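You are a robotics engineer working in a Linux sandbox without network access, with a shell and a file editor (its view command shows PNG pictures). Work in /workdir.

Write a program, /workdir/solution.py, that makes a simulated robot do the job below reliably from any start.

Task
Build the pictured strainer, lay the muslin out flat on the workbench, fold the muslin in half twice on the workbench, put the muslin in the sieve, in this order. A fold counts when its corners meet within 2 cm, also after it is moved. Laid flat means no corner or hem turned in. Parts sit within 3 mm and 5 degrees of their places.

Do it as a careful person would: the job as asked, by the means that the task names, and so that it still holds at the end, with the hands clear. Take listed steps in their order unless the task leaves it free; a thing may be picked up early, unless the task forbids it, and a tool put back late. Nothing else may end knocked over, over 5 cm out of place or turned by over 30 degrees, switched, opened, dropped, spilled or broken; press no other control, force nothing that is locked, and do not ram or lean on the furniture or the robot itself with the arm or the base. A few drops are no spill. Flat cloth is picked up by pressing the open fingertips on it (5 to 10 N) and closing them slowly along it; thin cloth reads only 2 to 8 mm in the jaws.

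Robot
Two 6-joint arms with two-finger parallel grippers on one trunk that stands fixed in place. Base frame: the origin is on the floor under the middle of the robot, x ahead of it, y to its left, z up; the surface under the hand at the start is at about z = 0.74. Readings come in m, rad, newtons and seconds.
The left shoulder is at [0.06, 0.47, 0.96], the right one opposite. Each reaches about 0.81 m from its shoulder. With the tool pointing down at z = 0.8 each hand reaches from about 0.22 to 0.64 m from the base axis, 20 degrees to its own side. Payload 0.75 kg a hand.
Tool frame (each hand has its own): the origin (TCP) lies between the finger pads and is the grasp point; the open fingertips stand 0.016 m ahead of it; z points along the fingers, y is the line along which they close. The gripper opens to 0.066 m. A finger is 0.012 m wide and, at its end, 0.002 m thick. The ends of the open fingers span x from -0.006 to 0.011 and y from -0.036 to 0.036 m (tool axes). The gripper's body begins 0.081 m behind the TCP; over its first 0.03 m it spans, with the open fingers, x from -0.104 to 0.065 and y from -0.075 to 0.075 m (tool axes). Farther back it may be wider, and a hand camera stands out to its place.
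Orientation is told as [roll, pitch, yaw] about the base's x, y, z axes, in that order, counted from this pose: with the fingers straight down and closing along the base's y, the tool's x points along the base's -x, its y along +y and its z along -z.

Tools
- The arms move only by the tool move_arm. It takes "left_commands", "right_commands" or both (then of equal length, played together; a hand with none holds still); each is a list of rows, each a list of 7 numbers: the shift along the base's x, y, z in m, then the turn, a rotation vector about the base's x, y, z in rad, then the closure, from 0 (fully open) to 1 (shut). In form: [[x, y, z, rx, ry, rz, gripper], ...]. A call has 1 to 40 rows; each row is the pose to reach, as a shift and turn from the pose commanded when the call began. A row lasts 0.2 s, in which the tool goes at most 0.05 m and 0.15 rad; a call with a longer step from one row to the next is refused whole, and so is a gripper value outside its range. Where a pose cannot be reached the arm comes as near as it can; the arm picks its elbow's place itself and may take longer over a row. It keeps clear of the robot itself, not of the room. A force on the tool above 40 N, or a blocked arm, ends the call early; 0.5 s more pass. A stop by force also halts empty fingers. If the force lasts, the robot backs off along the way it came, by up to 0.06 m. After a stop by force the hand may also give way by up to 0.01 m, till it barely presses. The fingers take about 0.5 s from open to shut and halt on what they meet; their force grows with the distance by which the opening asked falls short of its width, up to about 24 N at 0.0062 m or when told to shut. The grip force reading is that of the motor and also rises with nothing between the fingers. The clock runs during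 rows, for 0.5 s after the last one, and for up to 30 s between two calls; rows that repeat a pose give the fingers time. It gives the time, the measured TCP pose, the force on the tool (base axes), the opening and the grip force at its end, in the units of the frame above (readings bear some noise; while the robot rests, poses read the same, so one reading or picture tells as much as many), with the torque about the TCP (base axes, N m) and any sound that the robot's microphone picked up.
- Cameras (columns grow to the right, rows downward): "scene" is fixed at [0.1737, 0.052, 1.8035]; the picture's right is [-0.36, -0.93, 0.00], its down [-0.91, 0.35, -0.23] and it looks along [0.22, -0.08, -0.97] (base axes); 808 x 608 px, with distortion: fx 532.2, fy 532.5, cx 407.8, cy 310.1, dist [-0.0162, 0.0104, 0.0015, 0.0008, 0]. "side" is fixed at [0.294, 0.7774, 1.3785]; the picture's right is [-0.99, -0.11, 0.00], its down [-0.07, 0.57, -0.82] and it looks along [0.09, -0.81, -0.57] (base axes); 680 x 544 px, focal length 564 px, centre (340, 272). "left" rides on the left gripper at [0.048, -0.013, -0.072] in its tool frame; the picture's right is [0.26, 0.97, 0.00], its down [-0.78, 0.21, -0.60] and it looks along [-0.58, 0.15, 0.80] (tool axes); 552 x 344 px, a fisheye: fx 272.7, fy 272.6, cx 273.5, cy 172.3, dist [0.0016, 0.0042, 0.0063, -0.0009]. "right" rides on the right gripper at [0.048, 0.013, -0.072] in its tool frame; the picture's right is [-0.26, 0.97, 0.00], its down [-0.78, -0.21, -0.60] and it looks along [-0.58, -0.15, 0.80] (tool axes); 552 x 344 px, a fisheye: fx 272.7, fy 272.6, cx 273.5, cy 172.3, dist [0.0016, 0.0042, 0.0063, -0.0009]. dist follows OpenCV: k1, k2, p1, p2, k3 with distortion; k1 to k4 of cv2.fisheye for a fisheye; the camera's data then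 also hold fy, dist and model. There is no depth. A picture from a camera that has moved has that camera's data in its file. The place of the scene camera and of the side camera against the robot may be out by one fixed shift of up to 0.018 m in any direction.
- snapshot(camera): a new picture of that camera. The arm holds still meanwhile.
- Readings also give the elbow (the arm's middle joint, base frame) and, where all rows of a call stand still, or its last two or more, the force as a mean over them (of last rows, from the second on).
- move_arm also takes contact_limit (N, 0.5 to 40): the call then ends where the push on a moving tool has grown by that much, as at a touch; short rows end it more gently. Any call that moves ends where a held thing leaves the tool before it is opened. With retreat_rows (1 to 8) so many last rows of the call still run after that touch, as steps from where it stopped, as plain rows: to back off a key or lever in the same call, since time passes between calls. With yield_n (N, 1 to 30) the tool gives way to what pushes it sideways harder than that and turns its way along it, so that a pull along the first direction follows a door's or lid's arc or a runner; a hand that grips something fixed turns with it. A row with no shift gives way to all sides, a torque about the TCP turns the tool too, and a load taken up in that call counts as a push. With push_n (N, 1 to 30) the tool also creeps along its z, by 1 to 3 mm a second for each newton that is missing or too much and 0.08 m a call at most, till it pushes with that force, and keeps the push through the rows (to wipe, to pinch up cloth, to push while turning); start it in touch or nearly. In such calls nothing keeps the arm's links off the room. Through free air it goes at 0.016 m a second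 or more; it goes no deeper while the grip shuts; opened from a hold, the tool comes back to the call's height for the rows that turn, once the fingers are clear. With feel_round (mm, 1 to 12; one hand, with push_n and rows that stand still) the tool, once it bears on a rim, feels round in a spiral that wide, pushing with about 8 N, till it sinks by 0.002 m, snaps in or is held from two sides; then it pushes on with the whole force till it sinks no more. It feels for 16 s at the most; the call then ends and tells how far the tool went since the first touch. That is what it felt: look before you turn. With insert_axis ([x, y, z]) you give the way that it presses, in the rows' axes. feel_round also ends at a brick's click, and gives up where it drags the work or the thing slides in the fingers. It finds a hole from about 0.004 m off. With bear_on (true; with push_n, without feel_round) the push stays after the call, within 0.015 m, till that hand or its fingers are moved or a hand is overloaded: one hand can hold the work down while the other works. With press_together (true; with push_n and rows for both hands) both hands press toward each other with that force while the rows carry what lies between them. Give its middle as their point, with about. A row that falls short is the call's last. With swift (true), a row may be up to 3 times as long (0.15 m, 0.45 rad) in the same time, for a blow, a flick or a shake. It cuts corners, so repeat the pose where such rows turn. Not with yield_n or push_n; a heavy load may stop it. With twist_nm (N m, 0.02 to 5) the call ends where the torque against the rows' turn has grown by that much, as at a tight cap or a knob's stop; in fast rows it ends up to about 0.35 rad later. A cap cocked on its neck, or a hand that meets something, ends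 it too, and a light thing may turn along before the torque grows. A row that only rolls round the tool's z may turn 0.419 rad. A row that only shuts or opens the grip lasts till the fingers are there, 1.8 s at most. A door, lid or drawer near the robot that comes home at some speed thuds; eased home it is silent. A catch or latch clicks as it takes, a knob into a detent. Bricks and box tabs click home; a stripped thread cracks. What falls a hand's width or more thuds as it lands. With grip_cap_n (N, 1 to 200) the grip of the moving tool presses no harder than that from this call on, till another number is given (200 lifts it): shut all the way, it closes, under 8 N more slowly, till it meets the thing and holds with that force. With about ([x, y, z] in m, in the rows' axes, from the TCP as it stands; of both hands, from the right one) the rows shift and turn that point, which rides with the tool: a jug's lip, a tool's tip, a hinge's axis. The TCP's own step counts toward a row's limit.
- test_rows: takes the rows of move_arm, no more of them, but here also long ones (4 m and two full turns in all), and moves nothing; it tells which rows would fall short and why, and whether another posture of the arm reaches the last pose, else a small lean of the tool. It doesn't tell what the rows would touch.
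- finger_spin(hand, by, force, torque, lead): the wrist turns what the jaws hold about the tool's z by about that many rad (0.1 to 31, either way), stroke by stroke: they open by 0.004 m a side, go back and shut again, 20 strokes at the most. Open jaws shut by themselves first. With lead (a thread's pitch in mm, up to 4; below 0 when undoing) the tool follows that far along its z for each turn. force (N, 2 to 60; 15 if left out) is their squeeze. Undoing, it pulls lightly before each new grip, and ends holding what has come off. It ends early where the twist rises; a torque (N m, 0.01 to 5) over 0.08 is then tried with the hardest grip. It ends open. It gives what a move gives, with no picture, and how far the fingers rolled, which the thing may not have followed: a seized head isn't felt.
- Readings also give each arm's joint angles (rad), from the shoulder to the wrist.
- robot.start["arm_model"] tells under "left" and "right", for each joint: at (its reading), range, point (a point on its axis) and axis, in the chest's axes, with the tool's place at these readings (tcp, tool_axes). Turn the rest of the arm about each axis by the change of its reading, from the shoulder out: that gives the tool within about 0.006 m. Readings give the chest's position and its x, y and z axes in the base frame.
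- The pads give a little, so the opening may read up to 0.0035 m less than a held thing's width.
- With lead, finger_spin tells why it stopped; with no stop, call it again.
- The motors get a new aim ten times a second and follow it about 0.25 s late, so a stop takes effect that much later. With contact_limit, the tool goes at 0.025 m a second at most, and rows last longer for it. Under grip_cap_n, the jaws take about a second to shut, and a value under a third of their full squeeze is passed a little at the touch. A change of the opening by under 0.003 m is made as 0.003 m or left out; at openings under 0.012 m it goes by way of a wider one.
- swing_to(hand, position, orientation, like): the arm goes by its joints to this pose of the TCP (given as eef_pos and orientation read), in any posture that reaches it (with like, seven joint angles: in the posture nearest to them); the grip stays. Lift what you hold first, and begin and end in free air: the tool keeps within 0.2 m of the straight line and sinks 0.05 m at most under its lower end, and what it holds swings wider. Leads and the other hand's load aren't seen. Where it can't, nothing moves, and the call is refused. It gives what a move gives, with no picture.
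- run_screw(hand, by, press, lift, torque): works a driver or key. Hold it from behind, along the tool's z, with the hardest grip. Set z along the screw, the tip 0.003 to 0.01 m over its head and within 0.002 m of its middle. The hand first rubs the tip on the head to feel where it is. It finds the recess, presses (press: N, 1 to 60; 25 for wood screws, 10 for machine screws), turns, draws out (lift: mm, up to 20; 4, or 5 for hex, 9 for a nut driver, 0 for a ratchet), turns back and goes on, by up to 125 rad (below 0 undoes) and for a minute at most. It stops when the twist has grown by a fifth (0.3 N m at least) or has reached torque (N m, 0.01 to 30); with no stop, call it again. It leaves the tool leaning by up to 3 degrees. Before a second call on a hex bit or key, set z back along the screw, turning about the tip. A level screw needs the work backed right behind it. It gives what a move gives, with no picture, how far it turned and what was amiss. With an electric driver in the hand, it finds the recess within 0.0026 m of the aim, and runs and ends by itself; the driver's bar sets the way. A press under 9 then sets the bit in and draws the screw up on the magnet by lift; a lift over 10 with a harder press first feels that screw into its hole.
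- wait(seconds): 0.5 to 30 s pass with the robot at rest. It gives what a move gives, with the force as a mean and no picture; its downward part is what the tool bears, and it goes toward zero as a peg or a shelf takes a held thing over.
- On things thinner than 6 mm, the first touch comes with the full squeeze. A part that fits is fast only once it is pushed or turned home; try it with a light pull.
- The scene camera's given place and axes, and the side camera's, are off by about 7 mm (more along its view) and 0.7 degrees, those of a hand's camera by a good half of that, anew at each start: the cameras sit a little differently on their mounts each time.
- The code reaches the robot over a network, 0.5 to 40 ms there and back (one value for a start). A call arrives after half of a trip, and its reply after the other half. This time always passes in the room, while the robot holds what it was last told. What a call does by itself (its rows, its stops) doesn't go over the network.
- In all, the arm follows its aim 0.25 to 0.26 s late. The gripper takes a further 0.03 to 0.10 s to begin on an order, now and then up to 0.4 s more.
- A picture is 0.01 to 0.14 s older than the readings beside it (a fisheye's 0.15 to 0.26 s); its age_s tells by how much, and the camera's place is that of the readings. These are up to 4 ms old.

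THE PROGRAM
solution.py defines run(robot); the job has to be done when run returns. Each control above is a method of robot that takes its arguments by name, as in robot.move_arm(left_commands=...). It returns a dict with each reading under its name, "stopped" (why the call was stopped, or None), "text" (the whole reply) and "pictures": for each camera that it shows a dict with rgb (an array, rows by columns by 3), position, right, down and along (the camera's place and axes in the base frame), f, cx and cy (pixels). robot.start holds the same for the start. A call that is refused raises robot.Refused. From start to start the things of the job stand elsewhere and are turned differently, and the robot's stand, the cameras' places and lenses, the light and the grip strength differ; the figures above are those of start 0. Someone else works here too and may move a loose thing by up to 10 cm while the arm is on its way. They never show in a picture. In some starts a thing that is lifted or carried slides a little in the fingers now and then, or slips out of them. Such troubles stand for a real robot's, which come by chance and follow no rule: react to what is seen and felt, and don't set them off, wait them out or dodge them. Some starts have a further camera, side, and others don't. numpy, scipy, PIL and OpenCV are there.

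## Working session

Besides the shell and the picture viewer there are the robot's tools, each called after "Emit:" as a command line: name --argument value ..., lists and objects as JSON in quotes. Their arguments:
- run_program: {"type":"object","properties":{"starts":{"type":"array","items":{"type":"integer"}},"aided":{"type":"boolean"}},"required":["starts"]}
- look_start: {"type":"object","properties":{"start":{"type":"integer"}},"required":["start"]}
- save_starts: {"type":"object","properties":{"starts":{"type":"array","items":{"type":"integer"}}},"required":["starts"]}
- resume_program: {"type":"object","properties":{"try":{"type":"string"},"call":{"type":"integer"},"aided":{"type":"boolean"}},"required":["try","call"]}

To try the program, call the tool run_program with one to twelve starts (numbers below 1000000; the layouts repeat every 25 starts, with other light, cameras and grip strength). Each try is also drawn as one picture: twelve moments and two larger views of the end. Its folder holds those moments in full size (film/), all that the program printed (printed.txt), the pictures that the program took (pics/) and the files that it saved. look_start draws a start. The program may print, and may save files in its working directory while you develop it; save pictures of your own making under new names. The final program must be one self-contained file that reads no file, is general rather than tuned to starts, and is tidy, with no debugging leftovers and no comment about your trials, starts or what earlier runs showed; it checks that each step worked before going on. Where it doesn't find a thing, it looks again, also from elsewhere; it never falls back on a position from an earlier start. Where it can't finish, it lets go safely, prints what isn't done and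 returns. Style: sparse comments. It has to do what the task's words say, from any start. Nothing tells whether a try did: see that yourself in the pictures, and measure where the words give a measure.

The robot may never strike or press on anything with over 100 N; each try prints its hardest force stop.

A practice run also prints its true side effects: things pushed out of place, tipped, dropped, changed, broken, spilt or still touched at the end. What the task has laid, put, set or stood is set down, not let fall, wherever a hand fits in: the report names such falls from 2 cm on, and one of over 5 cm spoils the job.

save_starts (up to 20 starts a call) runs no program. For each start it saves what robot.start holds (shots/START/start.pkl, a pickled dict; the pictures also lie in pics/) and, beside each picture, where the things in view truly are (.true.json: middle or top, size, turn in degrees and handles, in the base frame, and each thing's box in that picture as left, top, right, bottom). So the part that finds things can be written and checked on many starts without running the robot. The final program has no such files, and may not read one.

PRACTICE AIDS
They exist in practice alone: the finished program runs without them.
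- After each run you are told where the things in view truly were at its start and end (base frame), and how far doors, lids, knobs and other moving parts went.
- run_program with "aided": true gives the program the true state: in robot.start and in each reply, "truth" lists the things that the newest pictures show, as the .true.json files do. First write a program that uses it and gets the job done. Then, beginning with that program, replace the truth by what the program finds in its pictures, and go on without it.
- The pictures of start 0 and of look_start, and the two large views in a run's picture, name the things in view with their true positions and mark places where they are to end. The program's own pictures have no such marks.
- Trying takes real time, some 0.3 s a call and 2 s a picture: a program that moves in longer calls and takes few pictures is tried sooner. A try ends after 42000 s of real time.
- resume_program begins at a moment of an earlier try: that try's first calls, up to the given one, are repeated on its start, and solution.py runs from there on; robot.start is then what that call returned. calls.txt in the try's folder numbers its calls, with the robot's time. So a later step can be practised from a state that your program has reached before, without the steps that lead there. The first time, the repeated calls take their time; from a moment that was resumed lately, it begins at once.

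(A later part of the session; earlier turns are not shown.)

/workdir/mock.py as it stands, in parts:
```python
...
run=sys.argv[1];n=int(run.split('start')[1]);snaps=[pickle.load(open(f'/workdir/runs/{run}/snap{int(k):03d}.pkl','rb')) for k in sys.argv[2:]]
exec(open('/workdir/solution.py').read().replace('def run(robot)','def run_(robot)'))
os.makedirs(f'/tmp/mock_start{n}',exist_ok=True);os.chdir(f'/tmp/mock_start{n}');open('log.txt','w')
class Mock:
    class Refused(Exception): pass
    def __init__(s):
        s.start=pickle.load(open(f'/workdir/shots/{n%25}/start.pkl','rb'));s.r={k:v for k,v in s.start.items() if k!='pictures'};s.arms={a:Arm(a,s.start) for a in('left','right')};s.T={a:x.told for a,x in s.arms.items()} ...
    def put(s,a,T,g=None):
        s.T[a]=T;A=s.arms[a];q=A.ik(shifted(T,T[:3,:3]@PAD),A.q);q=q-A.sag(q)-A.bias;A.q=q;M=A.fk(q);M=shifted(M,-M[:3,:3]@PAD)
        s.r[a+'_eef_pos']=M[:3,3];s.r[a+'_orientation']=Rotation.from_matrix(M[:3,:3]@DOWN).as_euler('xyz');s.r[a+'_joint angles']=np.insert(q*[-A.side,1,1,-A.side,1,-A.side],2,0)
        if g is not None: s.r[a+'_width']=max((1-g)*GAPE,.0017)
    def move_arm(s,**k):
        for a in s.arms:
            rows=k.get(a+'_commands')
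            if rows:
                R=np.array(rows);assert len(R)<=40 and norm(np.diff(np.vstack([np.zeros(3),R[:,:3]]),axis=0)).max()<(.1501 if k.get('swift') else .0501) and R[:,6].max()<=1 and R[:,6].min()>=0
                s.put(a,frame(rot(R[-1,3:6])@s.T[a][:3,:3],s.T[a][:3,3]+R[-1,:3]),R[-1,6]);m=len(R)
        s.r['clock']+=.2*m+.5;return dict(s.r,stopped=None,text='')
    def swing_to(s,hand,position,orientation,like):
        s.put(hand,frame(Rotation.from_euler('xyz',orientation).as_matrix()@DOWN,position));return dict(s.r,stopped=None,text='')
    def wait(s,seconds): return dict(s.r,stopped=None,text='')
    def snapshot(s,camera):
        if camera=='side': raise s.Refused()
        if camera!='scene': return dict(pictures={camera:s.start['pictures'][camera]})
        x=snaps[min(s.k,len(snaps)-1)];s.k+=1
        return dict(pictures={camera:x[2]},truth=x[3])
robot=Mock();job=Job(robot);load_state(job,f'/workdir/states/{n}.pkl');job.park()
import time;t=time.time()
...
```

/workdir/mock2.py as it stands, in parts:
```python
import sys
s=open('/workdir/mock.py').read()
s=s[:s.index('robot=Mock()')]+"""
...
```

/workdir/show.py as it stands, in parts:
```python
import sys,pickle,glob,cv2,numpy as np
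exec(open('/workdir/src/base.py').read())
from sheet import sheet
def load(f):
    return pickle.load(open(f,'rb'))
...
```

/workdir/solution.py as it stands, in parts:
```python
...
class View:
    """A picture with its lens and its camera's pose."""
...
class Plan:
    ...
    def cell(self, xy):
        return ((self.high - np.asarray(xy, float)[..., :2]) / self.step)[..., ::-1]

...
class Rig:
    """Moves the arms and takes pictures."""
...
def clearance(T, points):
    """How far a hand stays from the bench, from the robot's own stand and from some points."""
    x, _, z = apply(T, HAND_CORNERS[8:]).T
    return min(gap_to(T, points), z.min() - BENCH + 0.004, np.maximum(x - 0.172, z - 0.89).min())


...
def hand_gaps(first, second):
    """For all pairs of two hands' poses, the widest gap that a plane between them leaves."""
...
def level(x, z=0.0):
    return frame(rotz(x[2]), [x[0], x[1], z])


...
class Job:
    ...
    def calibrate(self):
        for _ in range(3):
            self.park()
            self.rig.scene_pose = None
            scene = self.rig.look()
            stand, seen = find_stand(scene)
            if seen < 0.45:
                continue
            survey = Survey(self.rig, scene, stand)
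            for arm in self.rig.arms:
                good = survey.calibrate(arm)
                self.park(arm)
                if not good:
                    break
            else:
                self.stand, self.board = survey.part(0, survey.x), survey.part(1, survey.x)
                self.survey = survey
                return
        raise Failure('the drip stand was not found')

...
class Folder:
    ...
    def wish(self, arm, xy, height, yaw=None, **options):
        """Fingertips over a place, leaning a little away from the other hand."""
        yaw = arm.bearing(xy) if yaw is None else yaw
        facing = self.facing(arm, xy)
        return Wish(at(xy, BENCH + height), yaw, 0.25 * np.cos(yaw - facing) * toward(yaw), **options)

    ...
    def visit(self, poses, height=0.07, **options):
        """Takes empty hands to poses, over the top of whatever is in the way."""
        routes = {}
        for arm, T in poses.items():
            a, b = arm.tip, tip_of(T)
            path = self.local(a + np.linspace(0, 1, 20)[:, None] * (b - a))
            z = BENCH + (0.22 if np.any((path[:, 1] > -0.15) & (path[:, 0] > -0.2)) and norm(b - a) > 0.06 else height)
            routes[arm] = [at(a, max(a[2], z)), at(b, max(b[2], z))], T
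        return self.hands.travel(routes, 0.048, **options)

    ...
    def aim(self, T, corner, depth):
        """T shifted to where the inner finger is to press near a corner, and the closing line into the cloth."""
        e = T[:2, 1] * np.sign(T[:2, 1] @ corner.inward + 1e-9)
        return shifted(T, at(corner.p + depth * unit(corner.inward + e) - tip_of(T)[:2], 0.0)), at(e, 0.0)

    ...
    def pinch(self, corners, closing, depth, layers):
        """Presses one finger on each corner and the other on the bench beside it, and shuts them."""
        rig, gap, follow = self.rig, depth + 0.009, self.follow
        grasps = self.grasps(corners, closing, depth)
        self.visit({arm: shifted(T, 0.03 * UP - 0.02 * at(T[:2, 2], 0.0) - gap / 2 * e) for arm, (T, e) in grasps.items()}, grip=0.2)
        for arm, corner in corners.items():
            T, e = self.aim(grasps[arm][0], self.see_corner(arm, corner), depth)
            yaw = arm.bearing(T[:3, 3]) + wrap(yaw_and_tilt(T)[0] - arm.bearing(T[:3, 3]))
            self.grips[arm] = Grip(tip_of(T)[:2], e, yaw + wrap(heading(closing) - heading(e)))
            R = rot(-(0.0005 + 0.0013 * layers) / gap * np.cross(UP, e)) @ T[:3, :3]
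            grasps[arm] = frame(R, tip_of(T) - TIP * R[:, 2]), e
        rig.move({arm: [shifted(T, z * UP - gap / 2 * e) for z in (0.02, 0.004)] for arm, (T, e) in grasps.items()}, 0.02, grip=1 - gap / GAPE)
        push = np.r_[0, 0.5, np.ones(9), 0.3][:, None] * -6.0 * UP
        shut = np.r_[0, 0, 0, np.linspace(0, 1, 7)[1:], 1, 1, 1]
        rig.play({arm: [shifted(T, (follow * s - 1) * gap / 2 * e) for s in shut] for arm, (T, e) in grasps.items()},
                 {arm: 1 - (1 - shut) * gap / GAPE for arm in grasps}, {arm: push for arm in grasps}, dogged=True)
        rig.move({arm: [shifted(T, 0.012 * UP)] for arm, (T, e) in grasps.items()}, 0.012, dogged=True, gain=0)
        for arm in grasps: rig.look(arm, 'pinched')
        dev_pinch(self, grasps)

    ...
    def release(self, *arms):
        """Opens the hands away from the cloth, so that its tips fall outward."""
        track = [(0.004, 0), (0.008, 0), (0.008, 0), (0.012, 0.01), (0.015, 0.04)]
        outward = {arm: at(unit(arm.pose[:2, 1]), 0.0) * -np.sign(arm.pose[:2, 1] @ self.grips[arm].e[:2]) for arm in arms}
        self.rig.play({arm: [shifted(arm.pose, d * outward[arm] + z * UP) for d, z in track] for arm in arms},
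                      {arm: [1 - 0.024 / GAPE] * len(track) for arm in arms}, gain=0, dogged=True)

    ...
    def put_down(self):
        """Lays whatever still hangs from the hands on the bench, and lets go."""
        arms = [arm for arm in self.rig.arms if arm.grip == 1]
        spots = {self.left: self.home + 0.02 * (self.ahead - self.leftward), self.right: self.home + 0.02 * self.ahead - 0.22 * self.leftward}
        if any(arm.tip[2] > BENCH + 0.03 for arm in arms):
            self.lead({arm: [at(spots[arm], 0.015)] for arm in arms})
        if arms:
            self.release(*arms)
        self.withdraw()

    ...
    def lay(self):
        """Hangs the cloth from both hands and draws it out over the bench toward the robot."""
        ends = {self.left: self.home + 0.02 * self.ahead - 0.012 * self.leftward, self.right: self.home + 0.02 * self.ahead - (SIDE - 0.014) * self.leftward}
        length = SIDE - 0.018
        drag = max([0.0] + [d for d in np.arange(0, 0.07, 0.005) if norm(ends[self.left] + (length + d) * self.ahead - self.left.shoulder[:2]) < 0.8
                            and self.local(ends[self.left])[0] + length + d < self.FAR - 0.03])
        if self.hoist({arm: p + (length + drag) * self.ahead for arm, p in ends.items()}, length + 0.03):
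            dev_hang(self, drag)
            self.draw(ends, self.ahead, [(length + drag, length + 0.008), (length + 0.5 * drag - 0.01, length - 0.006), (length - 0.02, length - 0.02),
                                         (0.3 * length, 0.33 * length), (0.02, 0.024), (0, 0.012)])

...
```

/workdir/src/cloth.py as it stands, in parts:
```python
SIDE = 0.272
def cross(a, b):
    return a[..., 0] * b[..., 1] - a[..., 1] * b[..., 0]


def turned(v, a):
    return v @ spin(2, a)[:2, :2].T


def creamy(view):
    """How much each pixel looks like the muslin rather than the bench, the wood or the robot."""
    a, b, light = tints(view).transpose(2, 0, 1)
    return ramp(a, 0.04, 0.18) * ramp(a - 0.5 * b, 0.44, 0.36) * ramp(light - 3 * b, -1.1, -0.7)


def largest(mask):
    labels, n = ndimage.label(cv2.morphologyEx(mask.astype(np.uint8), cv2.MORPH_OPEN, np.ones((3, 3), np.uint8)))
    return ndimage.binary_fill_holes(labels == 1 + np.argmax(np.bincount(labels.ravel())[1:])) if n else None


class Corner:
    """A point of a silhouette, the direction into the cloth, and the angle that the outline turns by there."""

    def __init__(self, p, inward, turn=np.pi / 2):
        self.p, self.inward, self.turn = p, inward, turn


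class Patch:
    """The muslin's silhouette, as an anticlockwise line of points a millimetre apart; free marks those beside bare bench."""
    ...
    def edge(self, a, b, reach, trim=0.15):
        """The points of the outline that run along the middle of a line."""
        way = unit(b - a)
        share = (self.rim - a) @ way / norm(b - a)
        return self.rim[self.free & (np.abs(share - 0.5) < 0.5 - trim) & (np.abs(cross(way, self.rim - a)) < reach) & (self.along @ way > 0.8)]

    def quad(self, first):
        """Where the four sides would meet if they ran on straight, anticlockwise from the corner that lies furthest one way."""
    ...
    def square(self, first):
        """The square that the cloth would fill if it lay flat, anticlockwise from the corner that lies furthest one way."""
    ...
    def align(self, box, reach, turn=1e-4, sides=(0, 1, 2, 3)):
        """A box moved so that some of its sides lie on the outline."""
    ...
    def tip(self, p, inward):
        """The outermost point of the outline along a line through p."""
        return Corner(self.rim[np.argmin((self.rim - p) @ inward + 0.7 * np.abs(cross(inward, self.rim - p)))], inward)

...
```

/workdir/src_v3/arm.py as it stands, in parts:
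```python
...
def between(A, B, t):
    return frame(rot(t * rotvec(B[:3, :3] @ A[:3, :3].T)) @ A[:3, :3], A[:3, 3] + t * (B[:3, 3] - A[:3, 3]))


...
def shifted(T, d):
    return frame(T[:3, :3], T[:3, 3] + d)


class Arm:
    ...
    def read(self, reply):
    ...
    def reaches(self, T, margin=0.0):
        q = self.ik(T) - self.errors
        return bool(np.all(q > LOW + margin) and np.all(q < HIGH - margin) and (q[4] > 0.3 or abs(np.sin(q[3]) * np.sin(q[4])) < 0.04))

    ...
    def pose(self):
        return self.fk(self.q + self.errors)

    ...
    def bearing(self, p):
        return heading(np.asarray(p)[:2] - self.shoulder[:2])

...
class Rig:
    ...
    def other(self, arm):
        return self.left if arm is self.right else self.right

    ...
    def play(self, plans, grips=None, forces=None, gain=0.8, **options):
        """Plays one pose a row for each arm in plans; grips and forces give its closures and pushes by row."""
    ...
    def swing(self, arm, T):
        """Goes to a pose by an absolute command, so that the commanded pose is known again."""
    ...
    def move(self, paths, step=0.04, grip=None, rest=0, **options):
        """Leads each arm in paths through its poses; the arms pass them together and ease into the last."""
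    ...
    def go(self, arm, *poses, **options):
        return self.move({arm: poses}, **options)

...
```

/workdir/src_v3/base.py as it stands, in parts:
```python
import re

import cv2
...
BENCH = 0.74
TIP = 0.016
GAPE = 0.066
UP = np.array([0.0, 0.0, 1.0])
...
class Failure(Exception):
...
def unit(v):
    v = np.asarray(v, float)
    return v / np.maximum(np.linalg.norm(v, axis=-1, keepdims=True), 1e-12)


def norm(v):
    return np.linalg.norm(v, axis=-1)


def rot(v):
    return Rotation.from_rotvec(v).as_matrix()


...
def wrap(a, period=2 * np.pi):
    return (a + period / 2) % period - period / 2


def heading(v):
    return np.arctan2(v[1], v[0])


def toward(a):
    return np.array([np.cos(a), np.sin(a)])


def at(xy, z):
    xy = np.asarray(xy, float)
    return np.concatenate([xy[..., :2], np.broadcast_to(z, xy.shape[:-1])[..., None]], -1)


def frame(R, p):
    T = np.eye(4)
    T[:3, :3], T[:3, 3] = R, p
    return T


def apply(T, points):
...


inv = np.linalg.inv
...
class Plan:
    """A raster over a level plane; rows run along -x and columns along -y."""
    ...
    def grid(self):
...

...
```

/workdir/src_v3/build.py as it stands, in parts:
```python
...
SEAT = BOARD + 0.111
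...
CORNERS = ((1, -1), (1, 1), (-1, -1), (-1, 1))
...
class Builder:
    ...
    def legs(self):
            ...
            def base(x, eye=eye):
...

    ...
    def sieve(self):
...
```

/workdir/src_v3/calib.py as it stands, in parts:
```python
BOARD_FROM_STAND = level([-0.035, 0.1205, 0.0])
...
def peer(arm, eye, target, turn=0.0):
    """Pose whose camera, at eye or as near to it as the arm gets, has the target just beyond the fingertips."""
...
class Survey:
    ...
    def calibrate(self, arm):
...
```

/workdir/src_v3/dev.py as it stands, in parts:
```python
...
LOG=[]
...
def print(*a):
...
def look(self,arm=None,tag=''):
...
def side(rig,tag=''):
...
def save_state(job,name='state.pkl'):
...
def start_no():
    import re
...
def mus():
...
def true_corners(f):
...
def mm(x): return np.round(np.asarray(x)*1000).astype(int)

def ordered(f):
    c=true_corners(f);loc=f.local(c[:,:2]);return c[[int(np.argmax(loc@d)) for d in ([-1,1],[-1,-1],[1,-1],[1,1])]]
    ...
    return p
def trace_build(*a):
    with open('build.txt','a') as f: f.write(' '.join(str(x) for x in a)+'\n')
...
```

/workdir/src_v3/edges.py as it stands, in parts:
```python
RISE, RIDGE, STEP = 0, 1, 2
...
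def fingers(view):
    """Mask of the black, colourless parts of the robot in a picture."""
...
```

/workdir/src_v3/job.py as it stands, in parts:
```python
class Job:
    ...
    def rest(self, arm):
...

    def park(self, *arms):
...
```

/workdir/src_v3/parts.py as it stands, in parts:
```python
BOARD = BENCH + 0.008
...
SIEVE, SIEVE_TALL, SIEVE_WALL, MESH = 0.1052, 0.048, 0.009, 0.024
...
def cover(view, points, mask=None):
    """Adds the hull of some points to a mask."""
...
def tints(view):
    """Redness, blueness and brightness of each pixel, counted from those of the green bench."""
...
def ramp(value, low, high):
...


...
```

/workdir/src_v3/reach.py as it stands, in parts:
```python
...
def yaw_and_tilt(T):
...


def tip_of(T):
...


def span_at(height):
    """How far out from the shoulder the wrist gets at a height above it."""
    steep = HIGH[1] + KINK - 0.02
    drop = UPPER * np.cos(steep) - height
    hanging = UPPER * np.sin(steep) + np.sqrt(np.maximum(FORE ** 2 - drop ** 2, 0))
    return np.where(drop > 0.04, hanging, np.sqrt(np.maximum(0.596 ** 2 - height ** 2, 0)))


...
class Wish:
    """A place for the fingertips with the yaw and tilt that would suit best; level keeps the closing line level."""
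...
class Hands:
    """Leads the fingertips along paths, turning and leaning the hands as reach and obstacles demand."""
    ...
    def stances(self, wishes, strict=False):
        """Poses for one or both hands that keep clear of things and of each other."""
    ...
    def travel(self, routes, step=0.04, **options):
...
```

```bash
cd /workdir && cat > src/fold.py <<'E'


class Slip(Exception):
    pass


class Grip:
    """How a hand pinched the cloth: where, its lean, and its closing line's skew to the normal of the held edge."""

    def __init__(self, arm, T, p, e, normal):
        (yaw, tilt), bearing = yaw_and_tilt(T), arm.bearing(p)
        self.p, self.e, self.normal = p, e, normal
        self.skew = wrap(heading(e) - heading(normal))
        self.yaw, self.lean = bearing + wrap(yaw - bearing) - self.skew, tilt @ toward(yaw)

    def face(self, normal):
        self.yaw, self.normal = self.yaw + wrap(heading(normal) - heading(self.normal)), normal

    def attitude(self, way=None):
        """Yaw and tilt that leave the cloth untwisted while it hangs, or while it runs from the fingers along a way."""
        if way is None:
            return self.yaw, self.lean * toward(self.yaw) + np.clip(self.skew, -1.2, 1.2) * turned(self.normal, np.pi / 2)
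        skew = self.skew * np.sign(way @ self.normal)
        self.e = turned(way, np.clip(skew, -0.5, 0.5))
        return self.yaw + skew, self.lean * toward(self.yaw + skew)


class Bench:
    """The free part of the bench: finds the muslin on it, and pinches, leads, drags and smooths it."""
    NEAR, FAR, EDGE, END = -0.232, 0.17, -0.12, -0.55

    def __init__(self, job):
        self.job, self.rig = job, job.rig
        self.left, self.right = job.rig.arms
        self.bench = job.board @ inv(BOARD_FROM_STAND)
        self.ahead, self.leftward = self.bench[:2, 0], self.bench[:2, 1]
        self.plan = Plan(self.bench[:2, 3] + [-0.34, -0.66], self.bench[:2, 3] + [0.28, -0.02], 0.001)
        u, w = self.local(self.plan.grid()).transpose(2, 0, 1)
        self.zone = (u > self.NEAR) & (u < self.FAR) & (w < self.EDGE) & (w > self.END)
        self.hands = Hands(self.rig, self.obstacles())
        self.home, self.grips = self.choose_home(), {}

    def world(self, uw):
        return apply(self.bench, at(uw, 0.0))[..., :2]

    def local(self, xy):
        return apply(inv(self.bench), at(xy, 0.0))[..., :2]

    def strainer(self):
        tall = SEAT - BOARD + SIEVE_TALL
        points = [square(SIEVE, z, STEP, n=16).points for z in (tall, tall - 0.024, tall - 0.048, 0.02)]
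        points += [[[a * 0.1, b * 0.1, z] for a, b in CORNERS for z in np.arange(0.03, 0.11, 0.015)]]
        return apply(self.job.stand, np.vstack(points))

    def obstacles(self):
        around = [np.linspace([self.NEAR, self.END, 0.045], [self.FAR, self.END, 0.045], 30), np.linspace([-0.18, -0.06, 0.012], [-0.18, 0.18, 0.012], 16)]
        around += [np.linspace([self.FAR + 0.02 + 0.3 * z, self.END, z], [self.FAR + 0.02 + 0.3 * z, 0.1, z], 40) for z in (0.05, 0.12, 0.19, 0.26)]
        return np.vstack([self.strainer(), apply(self.bench, np.vstack(around))])

    def choose_home(self):
        """Where the muslin's near left corner is to lie, so that both hands get to their places and the scene camera sees all of it."""
        u, w = np.meshgrid(np.arange(self.NEAR + 0.016, -0.16, 0.004), np.arange(self.END + SIDE + 0.04, self.EDGE - 0.02, 0.004))
        A = self.world(np.stack([u, w], -1).reshape(-1, 2))
        needs = (self.left, 0, 0.68), (self.left, SIDE * self.ahead, 0.775), (self.right, SIDE * self.ahead, 0.69)
        spare = np.min([reach - norm(A + d - arm.shoulder[:2]) for arm, d, reach in needs], 0)
        eye, top = self.rig.scene_pose[:3, 3], self.strainer()
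        shadow = self.local(eye + (top - eye) * (BENCH - eye[2]) / (top - eye)[:, 2:])[:, 1].min()
        return A[np.argmax(np.minimum(spare, 0) - 0.1 * norm(A - self.world([-0.19, -0.18])) - np.maximum(0.25 - A[:, 0], 0)
                           - 0.3 * np.clip(w.ravel() + 0.015 - shadow, 0, 0.03))]

    def silhouette(self, view, height):
        clear = creamy(view) * (1 - cover(view, self.strainer()))
        mask = largest((self.plan.draw(view, BENCH + height, clear) > 0.5) & self.zone)
        bare = self.plan.draw(view, BENCH + height, green(view))
        return Patch(self.plan, mask, np.maximum(bare, ~self.zone)) if mask is not None and mask.sum() > 2000 else None

    def see(self, tag='', height=0.003):
        """The muslin from the scene camera, or from the right hand's if something hides a part of it."""
        patch = self.silhouette(self.rig.look(None, tag), height)
        if patch is None or np.sum(~patch.free) > 30:
            middle = self.home + SIDE / 2 * (self.ahead - self.leftward)
            self.rig.go(self.right, peer(self.right, at(middle - 0.1 * toward(self.right.bearing(middle)), BENCH + 0.47), at(middle, BENCH)), step=0.048, grip=0.0)
            patch = self.silhouette(self.rig.look(self.right, 'overview'), height) or patch
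        if patch is None:
            raise Failure('the muslin is not on the free part of the bench')
        return patch

    def close_up(self, arm, xy, tag='above'):
        view, plan = self.rig.look(arm, tag), Plan(xy - 0.06, xy + 0.06, 0.0005)
        cloth, bare = (plan.draw(view, BENCH + 0.002, layer * (1 - fingers(view))) for layer in (creamy(view), green(view)))
        mask = largest(cloth > 0.5)
        return Patch(plan, mask, bare) if mask is not None and mask.sum() > 400 else None

    def wish(self, arm, xy, height, yaw=None, **options):
        """Fingertips over a place, leaning a little away from the other hand."""
        yaw = arm.bearing(xy) if yaw is None else yaw
        return Wish(at(xy, BENCH + height), yaw, 0.25 * np.cos(yaw - self.facing(arm, xy)) * toward(yaw), **options)

    def facing(self, arm, xy):
        return heading(toward(arm.bearing(xy)) - 0.5 * arm.side * self.leftward)

    def visit(self, poses, height=0.07, **options):
        """Takes empty hands to poses, over the top of whatever is in the way."""
        routes = {}
        for arm, T in poses.items():
            a, b = arm.tip, tip_of(T)
            path = self.local(a + np.linspace(0, 1, 20)[:, None] * (b - a))
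            z = BENCH + (0.22 if np.any((path[:, 1] > -0.15) & (path[:, 0] > -0.2)) else height) * (norm((b - a)[:2]) > 0.06)
            routes[arm] = [at(a, max(a[2], z)), at(b, max(b[2], z))], T
        return self.hands.travel(routes, 0.048, **options)

    def withdraw(self, *arms):
        spots = {self.left: self.world([-0.25, 0.11]), self.right: self.world([-0.15, -0.58])}
        poses = self.hands.stances({arm: self.wish(arm, spots[arm], 0.25) for arm in arms or self.rig.arms})
        self.visit(poses, 0.1, grip=0.2)
        for arm, T in poses.items():
            if not arm.synced:
                self.rig.swing(arm, T)

    def aim(self, T, corner, depth):
        """T shifted to where the inner finger is to press near a corner, and the closing line into the cloth."""
        e = T[:2, 1] * np.sign(T[:2, 1] @ corner.inward + 1e-9)
        return shifted(T, at(corner.p + depth * unit(corner.inward + e) - tip_of(T)[:2], 0.0)), at(e, 0.0)

    def grasps(self, corners, depth):
        wishes = {}
        for arm, c in corners.items():
            turn = np.clip(c.slant, -0.7, 0.7)
            p, facing = c.p + depth * turned(c.inward, turn / 2), self.facing(arm, c.p)
            yaw = facing + wrap(heading(c.inward) + turn - np.pi / 2 - facing, np.pi)
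            wishes[arm] = self.wish(arm, p, 0, yaw, level=True, turns=(-1.05 - turn, 1.05 - turn), flip=True)
        return {arm: self.aim(T, corners[arm], depth) for arm, T in self.hands.stances(wishes, True).items()}

    def can_pinch(self, corners, depth=0.026):
        try:
            return bool(self.grasps(corners, depth))
        except Failure:
            return False

    def pinch(self, corners, depth, layers, box):
        """Presses one finger on each corner and the other on the bench beside it, and shuts them."""
        rig, gap, grasps = self.rig, depth + 0.009, self.grasps(corners, depth)
        self.visit({arm: shifted(T, 0.03 * UP - 0.02 * at(T[:2, 2], 0.0) - gap / 2 * e) for arm, (T, e) in grasps.items()}, grip=0.2)
        for arm, corner in corners.items():
            near = self.close_up(arm, corner.p + 0.02 * corner.inward)
            T, e = self.aim(grasps[arm][0], near.confirm(corner) if near else corner, depth)
            offset = near.align(box, 0.012)[0] - box[0] if near and box is not None else 0
            self.grips[arm] = Grip(arm, T, tip_of(T)[:2] - offset, e[:2], turned(corner.inward, corner.slant))
            grasps[arm] = rocked(T, e, -(0.0005 + 0.0013 * layers) / gap), e
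        rig.move({arm: [shifted(T, z * UP - gap / 2 * e) for z in (0.02, 0.004)] for arm, (T, e) in grasps.items()}, 0.02, grip=1 - gap / GAPE)
        push = np.r_[0, 0.5, np.ones(9), 0.3][:, None] * -6.0 * UP
        shut = np.r_[0, 0, 0, np.linspace(0, 1, 7)[1:], 1, 1, 1]
        rig.play({arm: [shifted(T, (0.5 * s - 1) * gap / 2 * e) for s in shut] for arm, (T, e) in grasps.items()},
                 {arm: 1 - (1 - shut) * gap / GAPE for arm in grasps}, {arm: push for arm in grasps}, dogged=True)
        rig.move({arm: [shifted(T, 0.012 * UP)] for arm, (T, e) in grasps.items()}, 0.012, dogged=True, gain=0)
        dev_pinch(self, grasps)

    def holds(self, arm):
        return arm.grip == 1 and arm.width > 0.001

    def take(self, corners, box=None, depth=0.024, layers=1):
        for more in (0.0, 0.006, 0.016):
            if not self.can_pinch(corners, depth + more):
                break
            self.pinch(corners, depth + more, layers, box)
            corners = {arm: c for arm, c in corners.items() if not self.holds(arm)}
            if not corners:
                return
            self.release(*corners)
        raise Slip

    def release(self, *arms):
        """Opens the hands away from the cloth, so that its tips fall outward."""
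        track = [(0.004, 0), (0.008, 0), (0.008, 0), (0.012, 0.01), (0.015, 0.04)]
        outward = {arm: at(unit(arm.pose[:2, 1]), 0.0) * -np.sign(arm.pose[:2, 1] @ self.grips[arm].e) for arm in arms}
        self.rig.play({arm: [shifted(arm.pose, d * outward[arm] + z * UP) for d, z in track] for arm in arms},
                      {arm: [1 - 0.024 / GAPE] * len(track) for arm in arms}, gain=0, dogged=True)

    def smooth(self, corners, depth=0.04, rise=0.002):
        """Pins the cloth near each corner with one finger and wipes the corner outward with the other."""
        grasps = self.grasps(corners, depth + 0.01)
        gaps = np.r_[0.01, 0.01, np.linspace(0.01, min(depth + 0.012, 0.062), 9)][[*range(11), 10, 10]]
        poses = {arm: [shifted(rocked(T, e, rise / gap), (rise * UP - gap * e) / 2) for gap in gaps] for arm, (T, e) in grasps.items()}
        self.visit({arm: shifted(way[0], 0.04 * UP) for arm, way in poses.items()}, grip=0.6)
        self.rig.move({arm: [shifted(way[0], 0.004 * UP)] for arm, way in poses.items()}, 0.02, grip=1 - gaps[0] / GAPE)
        push = np.r_[0, 0.5, np.ones(10), 0.3][:, None] * -4.0 * UP
        self.rig.play(poses, {arm: 1 - gaps / GAPE for arm in poses}, {arm: push for arm in poses}, dogged=True)
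        self.rig.move({arm: [shifted(way[-1], 0.04 * UP)] for arm, way in poses.items()}, 0.015, dogged=True, gain=0)

    def drag(self, a, b):
        """Presses the right hand's fingertips on the cloth and slides it over the bench."""
        arm, n = self.right, int(norm(b - a) / 0.012) + 2
        A, B = (self.hands.stances({arm: self.wish(arm, p, 0.001, level=True)})[arm] for p in (a, b))
        self.visit({arm: shifted(A, 0.04 * UP)}, grip=0.8)
        self.rig.go(arm, shifted(A, 0.003 * UP), step=0.015)
        push = np.array([0 * UP, -2 * UP, -4 * UP] + [-4 * UP + 2 * at(unit(b - a), 0.0)] * (n - 1) + [-4 * UP, -UP])
        self.rig.play({arm: [between(A, B, t) for t in np.r_[0, 0, np.linspace(0, 1, n), 1, 1]]}, forces={arm: push}, dogged=True)
        self.rig.go(arm, shifted(B, 0.04 * UP), step=0.015, dogged=True, gain=0)
        print('  drag', mm(self.local(b) - self.local(a)))

    def lead(self, tracks, way=None, step=0.035, **options):
        """Leads hands that hold cloth through places over the bench; at the end the cloth hangs, or runs along a way."""
        ends = self.hands.stances({arm: Wish(track[-1] + BENCH * UP, *self.grips[arm].attitude(way)) for arm, track in tracks.items()})
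        self.hands.travel({arm: ([p + BENCH * UP for p in track[:-1]], ends[arm]) for arm, track in tracks.items()}, step, **options)
        if not all(map(self.holds, tracks)):
            raise Slip

    def draw(self, starts, along, track, way=None, step=0.03):
        """Leads hands from their starts through steps along a direction and up."""
        self.lead({arm: [p + at(d * along, h) for d, h in track] for arm, p in starts.items()}, way, step)

    def hoist(self, places):
        """Lifts the held cloth to hang from some places, and lets it come to rest."""
        self.lead({arm: [at(arm.tip, max(arm.tip[2] - BENCH, 0.03)), at(0.6 * arm.tip + 0.4 * p, 0.7 * p[2]), p] for arm, p in places.items()}, rest=4)
        dev_hang(self)

    def put_down(self):
        """Lays whatever still hangs from the hands on the bench, and lets go."""
        arms = [arm for arm in self.rig.arms if self.holds(arm)]
        spots = {self.left: self.home + 0.02 * (self.ahead - self.leftward), self.right: self.home + 0.02 * self.ahead - 0.22 * self.leftward}
        if any(arm.tip[2] > BENCH + 0.045 for arm in arms):
            ends = self.hands.stances({arm: self.wish(arm, spots[arm], 0.015) for arm in arms})
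            self.hands.travel({arm: ([], T) for arm, T in ends.items()}, 0.03)
        if arms:
            self.release(*arms)
        self.withdraw()


class Folder(Bench):
    def pair(self, first, second, hand):
        """Corners for the left and the right hand; hand is 1 if the cloth lies to the left of the edge between them."""
        return {self.left: first.slanted(hand * np.pi / 4), self.right: second.slanted(-hand * np.pi / 4)}

    def take_edge(self, corners, box=None):
        self.take(corners, box)
        for grip in self.grips.values():
            grip.face(np.sign(corners[self.left].slant) * self.ahead)

    def lay(self, span):
        """Hangs the cloth from both hands and draws it out over the bench toward the robot."""
        first, length = self.home + 0.02 * self.ahead - 0.012 * self.leftward, SIDE - 0.018
        ends = {self.left: at(first, 0.0), self.right: at(first - span * self.leftward, 0.0)}
        far = max([length] + [d for d in length + np.arange(0, 0.07, 0.005) if norm(first + d * self.ahead - self.left.shoulder[:2]) < 0.8
                              and self.local(first)[0] + d < self.FAR - 0.03])
        self.hoist({arm: p + at(far * self.ahead, length + 0.025) for arm, p in ends.items()})
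        self.draw(ends, self.ahead, [(far - 0.01, length), (0.025, 0.024), (0, 0.012)], self.ahead)

    def drape(self, places):
        """Hangs the cloth from these places, at which it just touches the bench, and lays its lower half down away from the robot."""
        self.hoist({arm: p + 0.025 * UP for arm, p in places.items()})
        self.draw(places, self.ahead, [(0, 0.004), (0.014, -0.006), (0.037, -0.022), (SIDE / 2 + 0.018, -SIDE / 2)], None, 0.025)

    def drape_places(self, box, k):
        along, normal = unit(box[k] - box[0]), unit(box[-k] - box[0])
        return {arm: at(self.home - (grip.p - box[0]) @ along * self.leftward, (box[-k] - grip.p) @ normal) for arm, grip in self.grips.items()}

    def lay_away(self, places):
        """Lays the upper half of the draped cloth on, away from the robot, where only the right hand reaches."""
        self.release(self.left)
        end = places[self.right]
        self.draw({self.right: at(end, 0.0)}, self.ahead, [(end[2], 0.024), (end[2] + 0.015, 0.012)], -self.ahead)

    def spread(self, heap):
        corners = heap.corners()
        first = max(corners, key=lambda c: c.p @ (0.5 * self.leftward - 0.85 * self.ahead) + 0.012 * c.turn)
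        seconds = sorted(corners, key=lambda c: c.p @ self.leftward - 0.004 * c.turn)
        for second in seconds[:1 if norm(first.p - self.home) > 0.035 else 3]:
            if self.can_pinch(self.pair(first, second, 1)):
                self.take_edge(self.pair(first, second, 1))
                return self.lay(SIDE - 0.026)
        self.drag(first.p + 0.022 * first.inward, self.home + 0.015 * (self.ahead - self.leftward))

    def bring_home(self, patch, box):
        """Slides the whole cloth so that its near left corner lies at home and none of it over the bench's edge."""
        shift = self.home - box[0]
        shift += max(self.NEAR + 0.015 - self.local(box + shift)[:, 0].min(), 0) * self.ahead
        front = patch.tip(patch.middle, -unit(shift))
        grasp = front.p + 0.04 * unit(patch.middle - front.p)
        self.drag(grasp, grasp + shift)

    def relay(self, patch, box, flaws):
        """Lays the cloth out anew from its better edge; away from the robot if that frees a bad near left corner."""
        tips = patch.tips(box)
        for k in sorted((1, 3), key=lambda k: max(flaws[k], 0.012) + 0.001 * k):
            corners = self.pair(tips[0], tips[k], 2 - k)
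            if self.local(np.array([c.p for c in corners.values()]))[:, 0].min() > self.NEAR + 0.004 and self.can_pinch(corners):
                self.take_edge(corners)
                print('  ' + 'AAB'[k - 1], 'away' * int(flaws[0] > 0.02))
                if flaws[0] <= 0.02:
                    return self.lay(min(norm(self.left.tip - self.right.tip) + 0.03, SIDE - 0.026))
                places = self.drape_places(box, k)
                self.drape(places)
                return self.lay_away(places)
        self.bring_home(patch, box)

    def flatten(self):
        smoothed = False
        for attempt in range(DEV['tries']):
            patch = self.see('state')
            box = patch.square(self.leftward - self.ahead)
            flaws = patch.flaws(box)
            dev_state(self, patch, box, flaws)
            ideal = [Corner(p, c.inward) for p, c in zip(box, patch.tips(box))]
            curls = [{self.right if k else self.left: ideal[k]} for k in range(4) if 0.007 < flaws[k] < 0.03 and not smoothed and (k == 0 or flaws.max() < 0.03)]
            curls = [curl for curl in curls if patch.area > 0.6 * SIDE ** 2 and self.can_pinch(curl, 0.05)]
            if not curls and flaws.max() < 0.014 + 0.0005 * attempt and patch.area > 0.9 * SIDE ** 2:
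                return patch, box
            smoothed = bool(curls)
            try:
                for curl in curls:
                    self.smooth(curl)
                    self.withdraw(*curl)
                    print('  smooth', *[a.name[0] for a in curl])
                if patch.area < 0.6 * SIDE ** 2:
                    self.spread(self.see('heap', 0.01))
                elif not curls:
                    self.relay(patch, box, flaws)
            except Slip:
                print('  SLIP')
            self.put_down()
        raise Failure('the muslin does not lie flat')

    def land(self, box, spots, along, height):
        """Sets the held edge down on the lower layer; spots are its places on that layer's box, which the hands' cameras follow."""
        shifts = {arm: np.zeros(2) for arm in spots}
        for d, h in ((0.04, 0.036), (0.012, 0.01), (0, 0)):
            self.draw({arm: at(p + shifts[arm], height) for arm, p in spots.items()}, along, [(d, h)], along, 0.01 + 0.4 * d)
            for arm, p in spots.items():
                near = self.close_up(arm, p + shifts[arm], 'land')
                if near:
                    shifts[arm] = near.align(box + shifts[arm], 0.015)[0] - box[0]
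            print('  land', *[mm(s @ self.bench[:2, :2]) for s in shifts.values()])

    def first_fold(self, patch, box):
        """Lifts the near edge, lays the lower half of the cloth down and the upper half back on it."""
        self.take_edge(self.pair(*patch.tips(box)[:2], 1), box)
        places, width, length = self.drape_places(box, 1), norm(box[1] - box[0]), norm(box[3] - box[0])
        for _ in range(2):
            self.drape(places)
            hem = self.home + np.array([[0, 0], [width, 0], [width, 0.1], [0, 0.1]]) @ [-self.leftward, self.ahead]
            patch = self.silhouette(self.rig.look(None, 'half'), 0.003)
            hem = patch.align(hem, 0.04, 0.04, (3, 0, 1)) if patch else hem
            flaws = patch.flaws(hem + [[0], [0], [0.1], [0.1]] * unit(hem[3] - hem[0]), 0.07)[:2] if patch else np.zeros(2)
            dev_half(self, hem, flaws)
            if flaws.max() < 0.014:
                break
        else:
            self.lay_away(places)
            raise Slip
        axes = unit(hem[[1, 3]] - hem[0])
        spots = {arm: hem[0] + [(self.home - p[:2]) @ self.leftward, length - p[2] - 0.004] @ axes for arm, p in places.items()}
        self.land(hem, spots, axes[1], 0.012)
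        self.release(self.left, self.right)
        dev_tips(self, 'raw1')
        ends = {arm: Corner(arm.tip[:2] + 0.015 * self.grips[arm].e - spots[arm] + hem[k], unit(axes[1] + arm.side * axes[0])) for k, arm in enumerate(self.rig.arms)}
        if self.can_pinch(ends, 0.05):
            self.smooth(ends, rise=0.004)

    def second_fold(self, patch):
        """Lays the right end of the strip over on its left end."""
        arm, box = self.right, patch.quad(self.leftward - self.ahead)
        along, across, length = unit(box[1] - box[0]), unit(box[3] - box[0]), norm(box[1] - box[0])
        normal = turned(unit(box[2] - box[1]), np.pi / 2)
        self.take({arm: patch.tip(box[1] + DEV['aside'] * unit(box[2] - box[1]), normal)}, box, layers=2)
        p = self.grips[arm].p
        inset = (box[1] - p) @ along
        spot = box[0] + (inset - 0.004) * along + cross(along, p - box[1]) * across
        self.lead({arm: [at(p - 0.015 * along, 0.03), at((p + spot) / 2 + 0.008 * along, length / 2 - inset - 0.004)]}, None, 0.02)
        dev_hang(self)
        self.land(box, {arm: spot}, along, 0.022)
        self.release(arm)

    def sieve_ways(self, arm, inward, length):
        """Ways to lay the hanging packet in the sieve: cost, and the direction from its held corner to the opposite one."""
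        middle, mesh = self.job.stand[:2, 3], SEAT + MESH
        for way in unit(CORNERS) @ self.job.stand[:2, :2].T:
            grip = copy.copy(self.grips[arm])
            grip.face(way)
            try:
                self.hands.stances({arm: Wish(at(middle + 0.096 * way, mesh + length + 0.01), *grip.attitude())}, True)
                cost = self.hands.cost
                self.hands.stances({arm: Wish(at(middle + (0.096 - length) * way, mesh + 0.015), *grip.attitude(way), turns=(-0.4, 0.4))}, True)
                yield cost + 2 * self.hands.cost + 0.2 * abs(grip.yaw - self.grips[arm].yaw), way
            except Failure:
                pass

    def carry(self, patch):
        """Takes the packet by its four corners and lays it in the sieve."""
        corner = patch.tips(patch.quad(self.leftward - self.ahead))[0]
        middle, mesh, length = self.job.stand[:2, 3], SEAT + MESH - BENCH, 0.165
        arm = self.right if norm(middle - self.right.shoulder[:2]) < 0.72 else self.left
        self.take({arm: corner}, depth=0.03, layers=4)
        way = min(self.sieve_ways(arm, corner.inward, length), key=lambda option: option[0])[1]
        print('  carry', arm.name, np.round(way, 1))
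        self.lead({arm: [at(arm.tip[:2] + 0.05 * corner.inward, 0.08), at(arm.tip[:2] + 0.08 * corner.inward, mesh + length + 0.05)]}, None, 0.03)
        dev_hang(self)
        self.grips[arm].face(way)
        start = {arm: at(middle + 0.09 * way, mesh)}
        self.draw(start, -way, [(0.01, length + 0.05), (0.01, length + 0.02)])
        self.draw(start, -way, [(0.015, length - 0.004), (0.6 * length, 0.45 * length), (length - 0.006, 0.02)], way, 0.025)
        self.release(arm)
E
python3 - <<'E'
s=open('/workdir/src/cloth.py').read()
s=s.replace('''def largest(mask):''','''def green(view):
    return ramp(tints(view)[..., 0], 0.13, 0.07)


def largest(mask):''')
s=s.replace('''    """A point of a silhouette, the direction into the cloth, and the angle that the outline turns by there."""

    def __init__(self, p, inward, turn=np.pi / 2):
        self.p, self.inward, self.turn = p, inward, turn
''','''    """A point of a silhouette, the direction into the cloth, the outline's turn there, and the slant at which to pinch it."""

    def __init__(self, p, inward, turn=np.pi / 2, slant=0.0):
        self.p, self.inward, self.turn, self.slant = p, inward, turn, slant

    def slanted(self, slant):
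        return Corner(self.p, self.inward, self.turn, slant)
''')
s+='''
    def confirm(self, corner):
        """A corner from another picture, as this one has it if it shows it well."""
        seen = self.tip(corner.p, corner.inward)
        around = np.argmin(norm(self.rim - seen.p)) + np.arange(-5, 6)
        close = norm(seen.p - corner.p) < (0.012 if corner.turn == np.pi / 2 else 0.006)
        return seen if close and self.free[around % len(self.free)].mean() > 0.7 else corner
'''
open('/workdir/src/cloth.py','w').write(s)
s=open('/workdir/src/reach.py').read()
s=s.replace('''def span_at(height):''','''def rocked(T, e, angle):
    """T turned about its fingertips so that the finger on the side of e goes down."""
    R = rot(angle * np.cross(UP, e)) @ T[:3, :3]
    return frame(R, tip_of(T) - TIP * R[:, 2])


def span_at(height):''')
open('/workdir/src/reach.py','w').write(s)
s=open('/workdir/src/base.py').read()
s=s.replace('import re\n','import copy\nimport re\n',1)
open('/workdir/src/base.py','w').write(s)
s=open('/workdir/src/dev.py').read()
a=s.index('def ordered(f):');b=s.index('def trace_build')
s=s[:a]+'''import itertools
DEV=dict(tries=12,aside=0.05)
def ordered(f,box):
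    c=true_corners(f);ways=[np.roll(c[::d],k,0) for d in (1,-1) for k in range(4)]
    return min(ways,key=lambda x:np.sum(np.minimum(norm(x[:,:2]-box),.15)))
def dev_pinch(f,grasps):
    for arm in grasps: f.rig.look(arm,'pinched')
    c=true_corners(f)
    print('  pinch',*[f'{a.name[0]}{a.width*1000:.1f} t{np.sort(mm(norm(c-a.tip)))[0]} s{np.degrees(f.grips[a].skew):.0f}' for a,(T,e) in grasps.items()],'#',len(LOG))
def dev_hang(f):
    f.rig.look(None,'hang');side(f.rig,'hang');c=true_corners(f)
    print('  hang',mm(np.sort(c[:,2])-BENCH))
def dev_state(f,patch,box,flaws):
    if patch.area<.5*SIDE**2: return print('state',round(f.rig.clock),mus()[1],'#',len(LOG))
    c=ordered(f,box);d=norm(c[:,:2]-box-.004*unit(box.mean(0)-box))
    print('state',round(f.rig.clock),mus()[1],*[f'{mm(x)}/{mm(y)}z{mm(p[2]-BENCH)}' for x,y,p in zip(flaws,d,c)],'at',mm(f.local(box[0])-f.local(f.home)),'#',len(LOG))
def dev_half(f,hem,flaws):
    side(f.rig,'half');c=true_corners(f);low=c[np.argsort(c[:,2])[:2]];low=low[np.argsort(-low[:,1])];o=f.local(f.home)
    print('  half',mm(flaws),'seen',mm(f.local(hem[:2])-o).ravel(),'off',mm(f.local(low[:,:2])-f.local(hem[:2])).ravel(),'#',len(LOG))
    DEV['low']=[int(np.argmin(norm(c-p))) for p in low]
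def dev_tips(f,tag):
    f.rig.look(None,tag);c=true_corners(f);a,b=DEV.get('low',(0,1));d=(b-a)%4;c=c[[a,(a-d)%4,(b+d)%4,b]];loc=f.local(c[:,:2])
    if tag.endswith('1'): print(tag.upper(),round(f.rig.clock),'L',mm(loc[1]-loc[0]),'R',mm(loc[2]-loc[3]),'z',mm(c[:,2]-BENCH),'#',len(LOG))
    else: print(tag.upper(),round(f.rig.clock),mm(loc[0]-f.local(f.home if tag!='end' else f.job.stand[:2,3])),*mm(loc[1:]-loc[0]),'z',mm(c[:,2]-BENCH),'gap',mm(norm(loc[:,None]-loc).max()),mm(norm(c[:,None]-c).max()),'#',len(LOG))
'''+s[b:]
open('/workdir/src/dev.py','w').write(s)
E
cat > src/exp18.py <<'E'

def run(robot):
    job=Job(robot);rig=job.rig
    job.calibrate();save_state(job)
    b=Builder(job)
    try: b.legs();b.sieve()
    except Failure as e:
        print('FAIL',e);return
    save_state(job,'built.pkl');print('built',round(rig.clock))
    cloth(job)
def cloth(job):
    f=Folder(job);rig=job.rig
    DEV['aside']=(0.05,0.035)[start_no()%2]
    print('home',mm(f.local(f.home)),'aside',DEV['aside'])
    try:
        f.withdraw()
        for k in range(2):
            try:
                f.first_fold(*f.flatten());f.withdraw();dev_tips(f,'fold1')
                f.second_fold(f.see('strip',0.005));f.withdraw();dev_tips(f,'fold2')
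                f.carry(f.see('packet',0.008));job.park();dev_tips(f,'end')
                return
            except Slip:
                print('SLIP');f.put_down();DEV['tries']=5
    except Exception as e:
        import traceback;print('FAIL',repr(e),f.hands.why,[(x.name,x.lineno) for x in traceback.extract_tb(e.__traceback__)])
E
./mk.sh src/dev.py src/exp18.py
python3 - <<'E'
import pickle,glob
for r in ('025_start2','025_start0','027_start0'):
    print(r,[(int(f[-7:-4]),t) for f in sorted(glob.glob(f'/workdir/runs/{r}/snap*.pkl')) for c,t,_,_ in [pickle.load(open(f,'rb'))] if c=='scene' and t in('state','flat','fold1','fold2')])
E
```

```text
025_start2 [(81, 'state'), (88, 'state'), (95, 'state'), (102, 'flat'), (111, 'fold1'), (120, 'fold2')]
025_start0 [(66, 'state'), (69, 'state'), (76, 'state'), (83, 'flat'), (92, 'fold1')]
027_start0 [(1, 'state'), (5, 'state'), (13, 'state'), (16, 'state'), (23, 'state'), (30, 'state'), (39, 'state'), (42, 'state'), (49, 'state'), (60, 'state')]
```

```bash
cd /workdir && cat > mock3.py <<'E'
# kinematic test of the cloth pipeline on all layouts with synthetic silhouettes
import sys,os,pickle,glob,json,time,numpy as np
src=open('/workdir/mock.py').read();P=print
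exec(open('/workdir/solution.py').read().replace('def run(robot)','def run_(robot)'))
exec(src[src.index('class Mock'):src.index('robot=Mock()')])
os.makedirs('/tmp/mock_start0',exist_ok=True);os.chdir('/tmp/mock_start0')
for name in [k for k in list(globals()) if k.startswith('dev_')]: globals()[name]=lambda *a,**k:None
Rig.look=lambda *a,**k:None
Bench.close_up=lambda *a,**k:None
def poly(f,pts):
    m=np.zeros(f.plan.shape,np.uint8);cv2.fillPoly(m,[np.int32(f.plan.cell(f.home+np.array(pts)@[-f.leftward,f.ahead]))],1);return Patch(f.plan,m>0,1.0-m)
def rect(f,a,b): return poly(f,[[0,0],[a,0],[a,b],[0,b]])
REC=[]
_send=Rig.play
def play(self,plans,*a,**k):
    for i in range(len(next(iter(plans.values())))):
        Ts=[plans[x][i] if x in plans else x.pose for x in self.arms]
        REC.append((min(clearance(T,OBS) for T in Ts),hand_gaps(Ts[0][None],Ts[1][None])[0,0],all(x.reaches(T,-0.02) for x,T in zip(self.arms,Ts))))
    return _send(self,plans,*a,**k)
def stage(name,fn):
    REC.clear();t=time.time()
    try: fn();r=''
    except (Failure,Slip) as e:
        import traceback;r=repr(e)[:7]+'@'+traceback.extract_tb(e.__traceback__)[-2].name
    R=np.array(REC or [(1,1,1)]);bad=R[:,0].min()<.002 or R[:,1].min()<.005 or r or not R[:,2].all()
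    if bad: P(f' {name}:{r} c{R[:,0].min()*1000:.0f} g{min(R[:,1].min(),.099)*1000:.0f} u{int((1-R[:,2]).sum())}',end=';')
for n in map(int,sys.argv[1:]):
    robot=Mock();job=Job(robot);T={t['name']:t for t in json.load(open(f'/workdir/shots/{n}/pics/000_scene.true.json'))['things']};S=T['drip stand']
    job.stand=level([*S['centre'][:2],wrap(np.radians(S['yaw']),np.pi/2)],BOARD);job.board=job.stand@BOARD_FROM_STAND;job.rig.scene_pose=View(robot.start['pictures']['scene']).pose
    Rig.play=_send;job.park();f=Folder(job);OBS=f.hands.obstacles;Rig.play=play;t0=time.time()
    P(n,mm(f.local(f.home)),end='');flat_=rect(f,SIDE,SIDE);box=flat_.square(f.leftward-f.ahead);Bench.silhouette=lambda *a:flat_
    f.withdraw()
    exec(open('/workdir/mock3_stages.py').read())
    P(f' t{time.time()-t0:.0f}')
E
cat > mock3_stages.py <<'E'
for name,fl in (('A',[0,0,0,.05]),('B',[0,.05,0,0]),('Aaway',[.05,0,0,.05]),('Baway',[.05,.05,0,0])):
    stage(name,lambda:(f.relay(flat_,box,np.array(fl)),f.put_down()))
for k in range(4): stage(f's{k}',lambda:(f.smooth({f.right if k else f.left:flat_.tips(box)[k]}),f.withdraw()))
stage('drag',lambda:(f.bring_home(flat_,box-0.03*f.ahead),f.drag(f.home+[.12,-.08],f.home+[.015,-.015]),f.withdraw()))
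stage('f1',lambda:(f.first_fold(flat_,box),f.withdraw()))
stage('f2',lambda:(f.second_fold(rect(f,SIDE,SIDE/2)),f.withdraw()))
stage('carry',lambda:(f.carry(rect(f,SIDE/2,SIDE/2)),job.park()))
E
(python3 mock3.py 0 1 2 3 4 5 > /tmp/a.txt 2>&1 & python3 mock3.py 6 9 11 14 15 21 > /tmp/b.txt 2>&1; wait); cat /tmp/a.txt /tmp/b.txt
```

```text
0 [-208 -166] A: c-17 g80 u6; B: c-15 g83 u0; Aaway: c1 g99 u19; Baway: c-15 g60 u13; s0: c-15 g99 u0; s3: c1 g99 u0; f1: c-36 g57 u6; t13
1 [-216 -142] A: c-10 g93 u6; B: c-14 g99 u6; Aaway: c-0 g99 u4; Baway: c-1 g99 u29; s0:Failure@grasps c1000 g99 u0; s3: c-6 g99 u3; drag: c-4 g99 u0; f1: c1 g88 u4; carry: c16 g5 u1; t13
2 [-216 -238] s0: c38 g99 u11; f1: c8 g-55 u15; f2: c-7 g99 u0; t13
3 [-216 -142] A: c-9 g93 u0; B: c-16 g88 u0; Aaway: c-3 g99 u0; Baway: c-0 g84 u32; s0:Failure@grasps c1000 g99 u0; s3: c-1 g99 u0; f1: c-3 g90 u0; carry: c15 g14 u1; t13
4 [-188 -182] A: c1 g56 u0; B: c-3 g14 u3; Baway: c-3 g14 u16; s0: c-11 g99 u0; f1: c-15 g21 u9; t14
5 [-192 -182] Baway: c6 g3 u0; s0: c38 g99 u11; f1: c11 g-53 u14; carry: c33 g99 u5; t13
6 [-216 -142] A: c-14 g99 u0; B: c-21 g99 u7; Aaway: c-7 g99 u0; Baway: c-6 g99 u30; s0:Failure@grasps c1000 g99 u0; s3: c-2 g99 u0; f1: c-7 g98 u0; carry: c10 g21 u2; t13
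9 [-212 -142] A: c-11 g99 u14; B: c-20 g99 u3; Aaway: c-11 g99 u14; Baway: c-3 g99 u21; s0: c-14 g99 u0; s1: c-3 g99 u0; s3: c0 g99 u0; drag: c-17 g99 u0; f1: c-21 g74 u14; carry: c-10 g18 u2; t14
11 [-192 -206] Baway: c15 g1 u0; s0: c33 g99 u11; f1: c12 g-32 u15; t14
14 [-208 -202] s0: c38 g99 u10; f1: c12 g-54 u14; carry: c30 g99 u5; t13
15 [-216 -142] A: c-11 g99 u0; B: c-17 g99 u4; Aaway: c-6 g99 u0; Baway: c-4 g95 u28; s0:Failure@grasps c1000 g99 u0; s3: c-0 g99 u0; drag: c1 g99 u0; f1: c-5 g99 u0; carry: c11 g13 u2; t12
21 [-192 -202] B: c4 g64 u6; Baway: c6 g55 u11; s0: c-12 g99 u0; f1: c-19 g35 u6; carry: c14 g29 u2; t13
```

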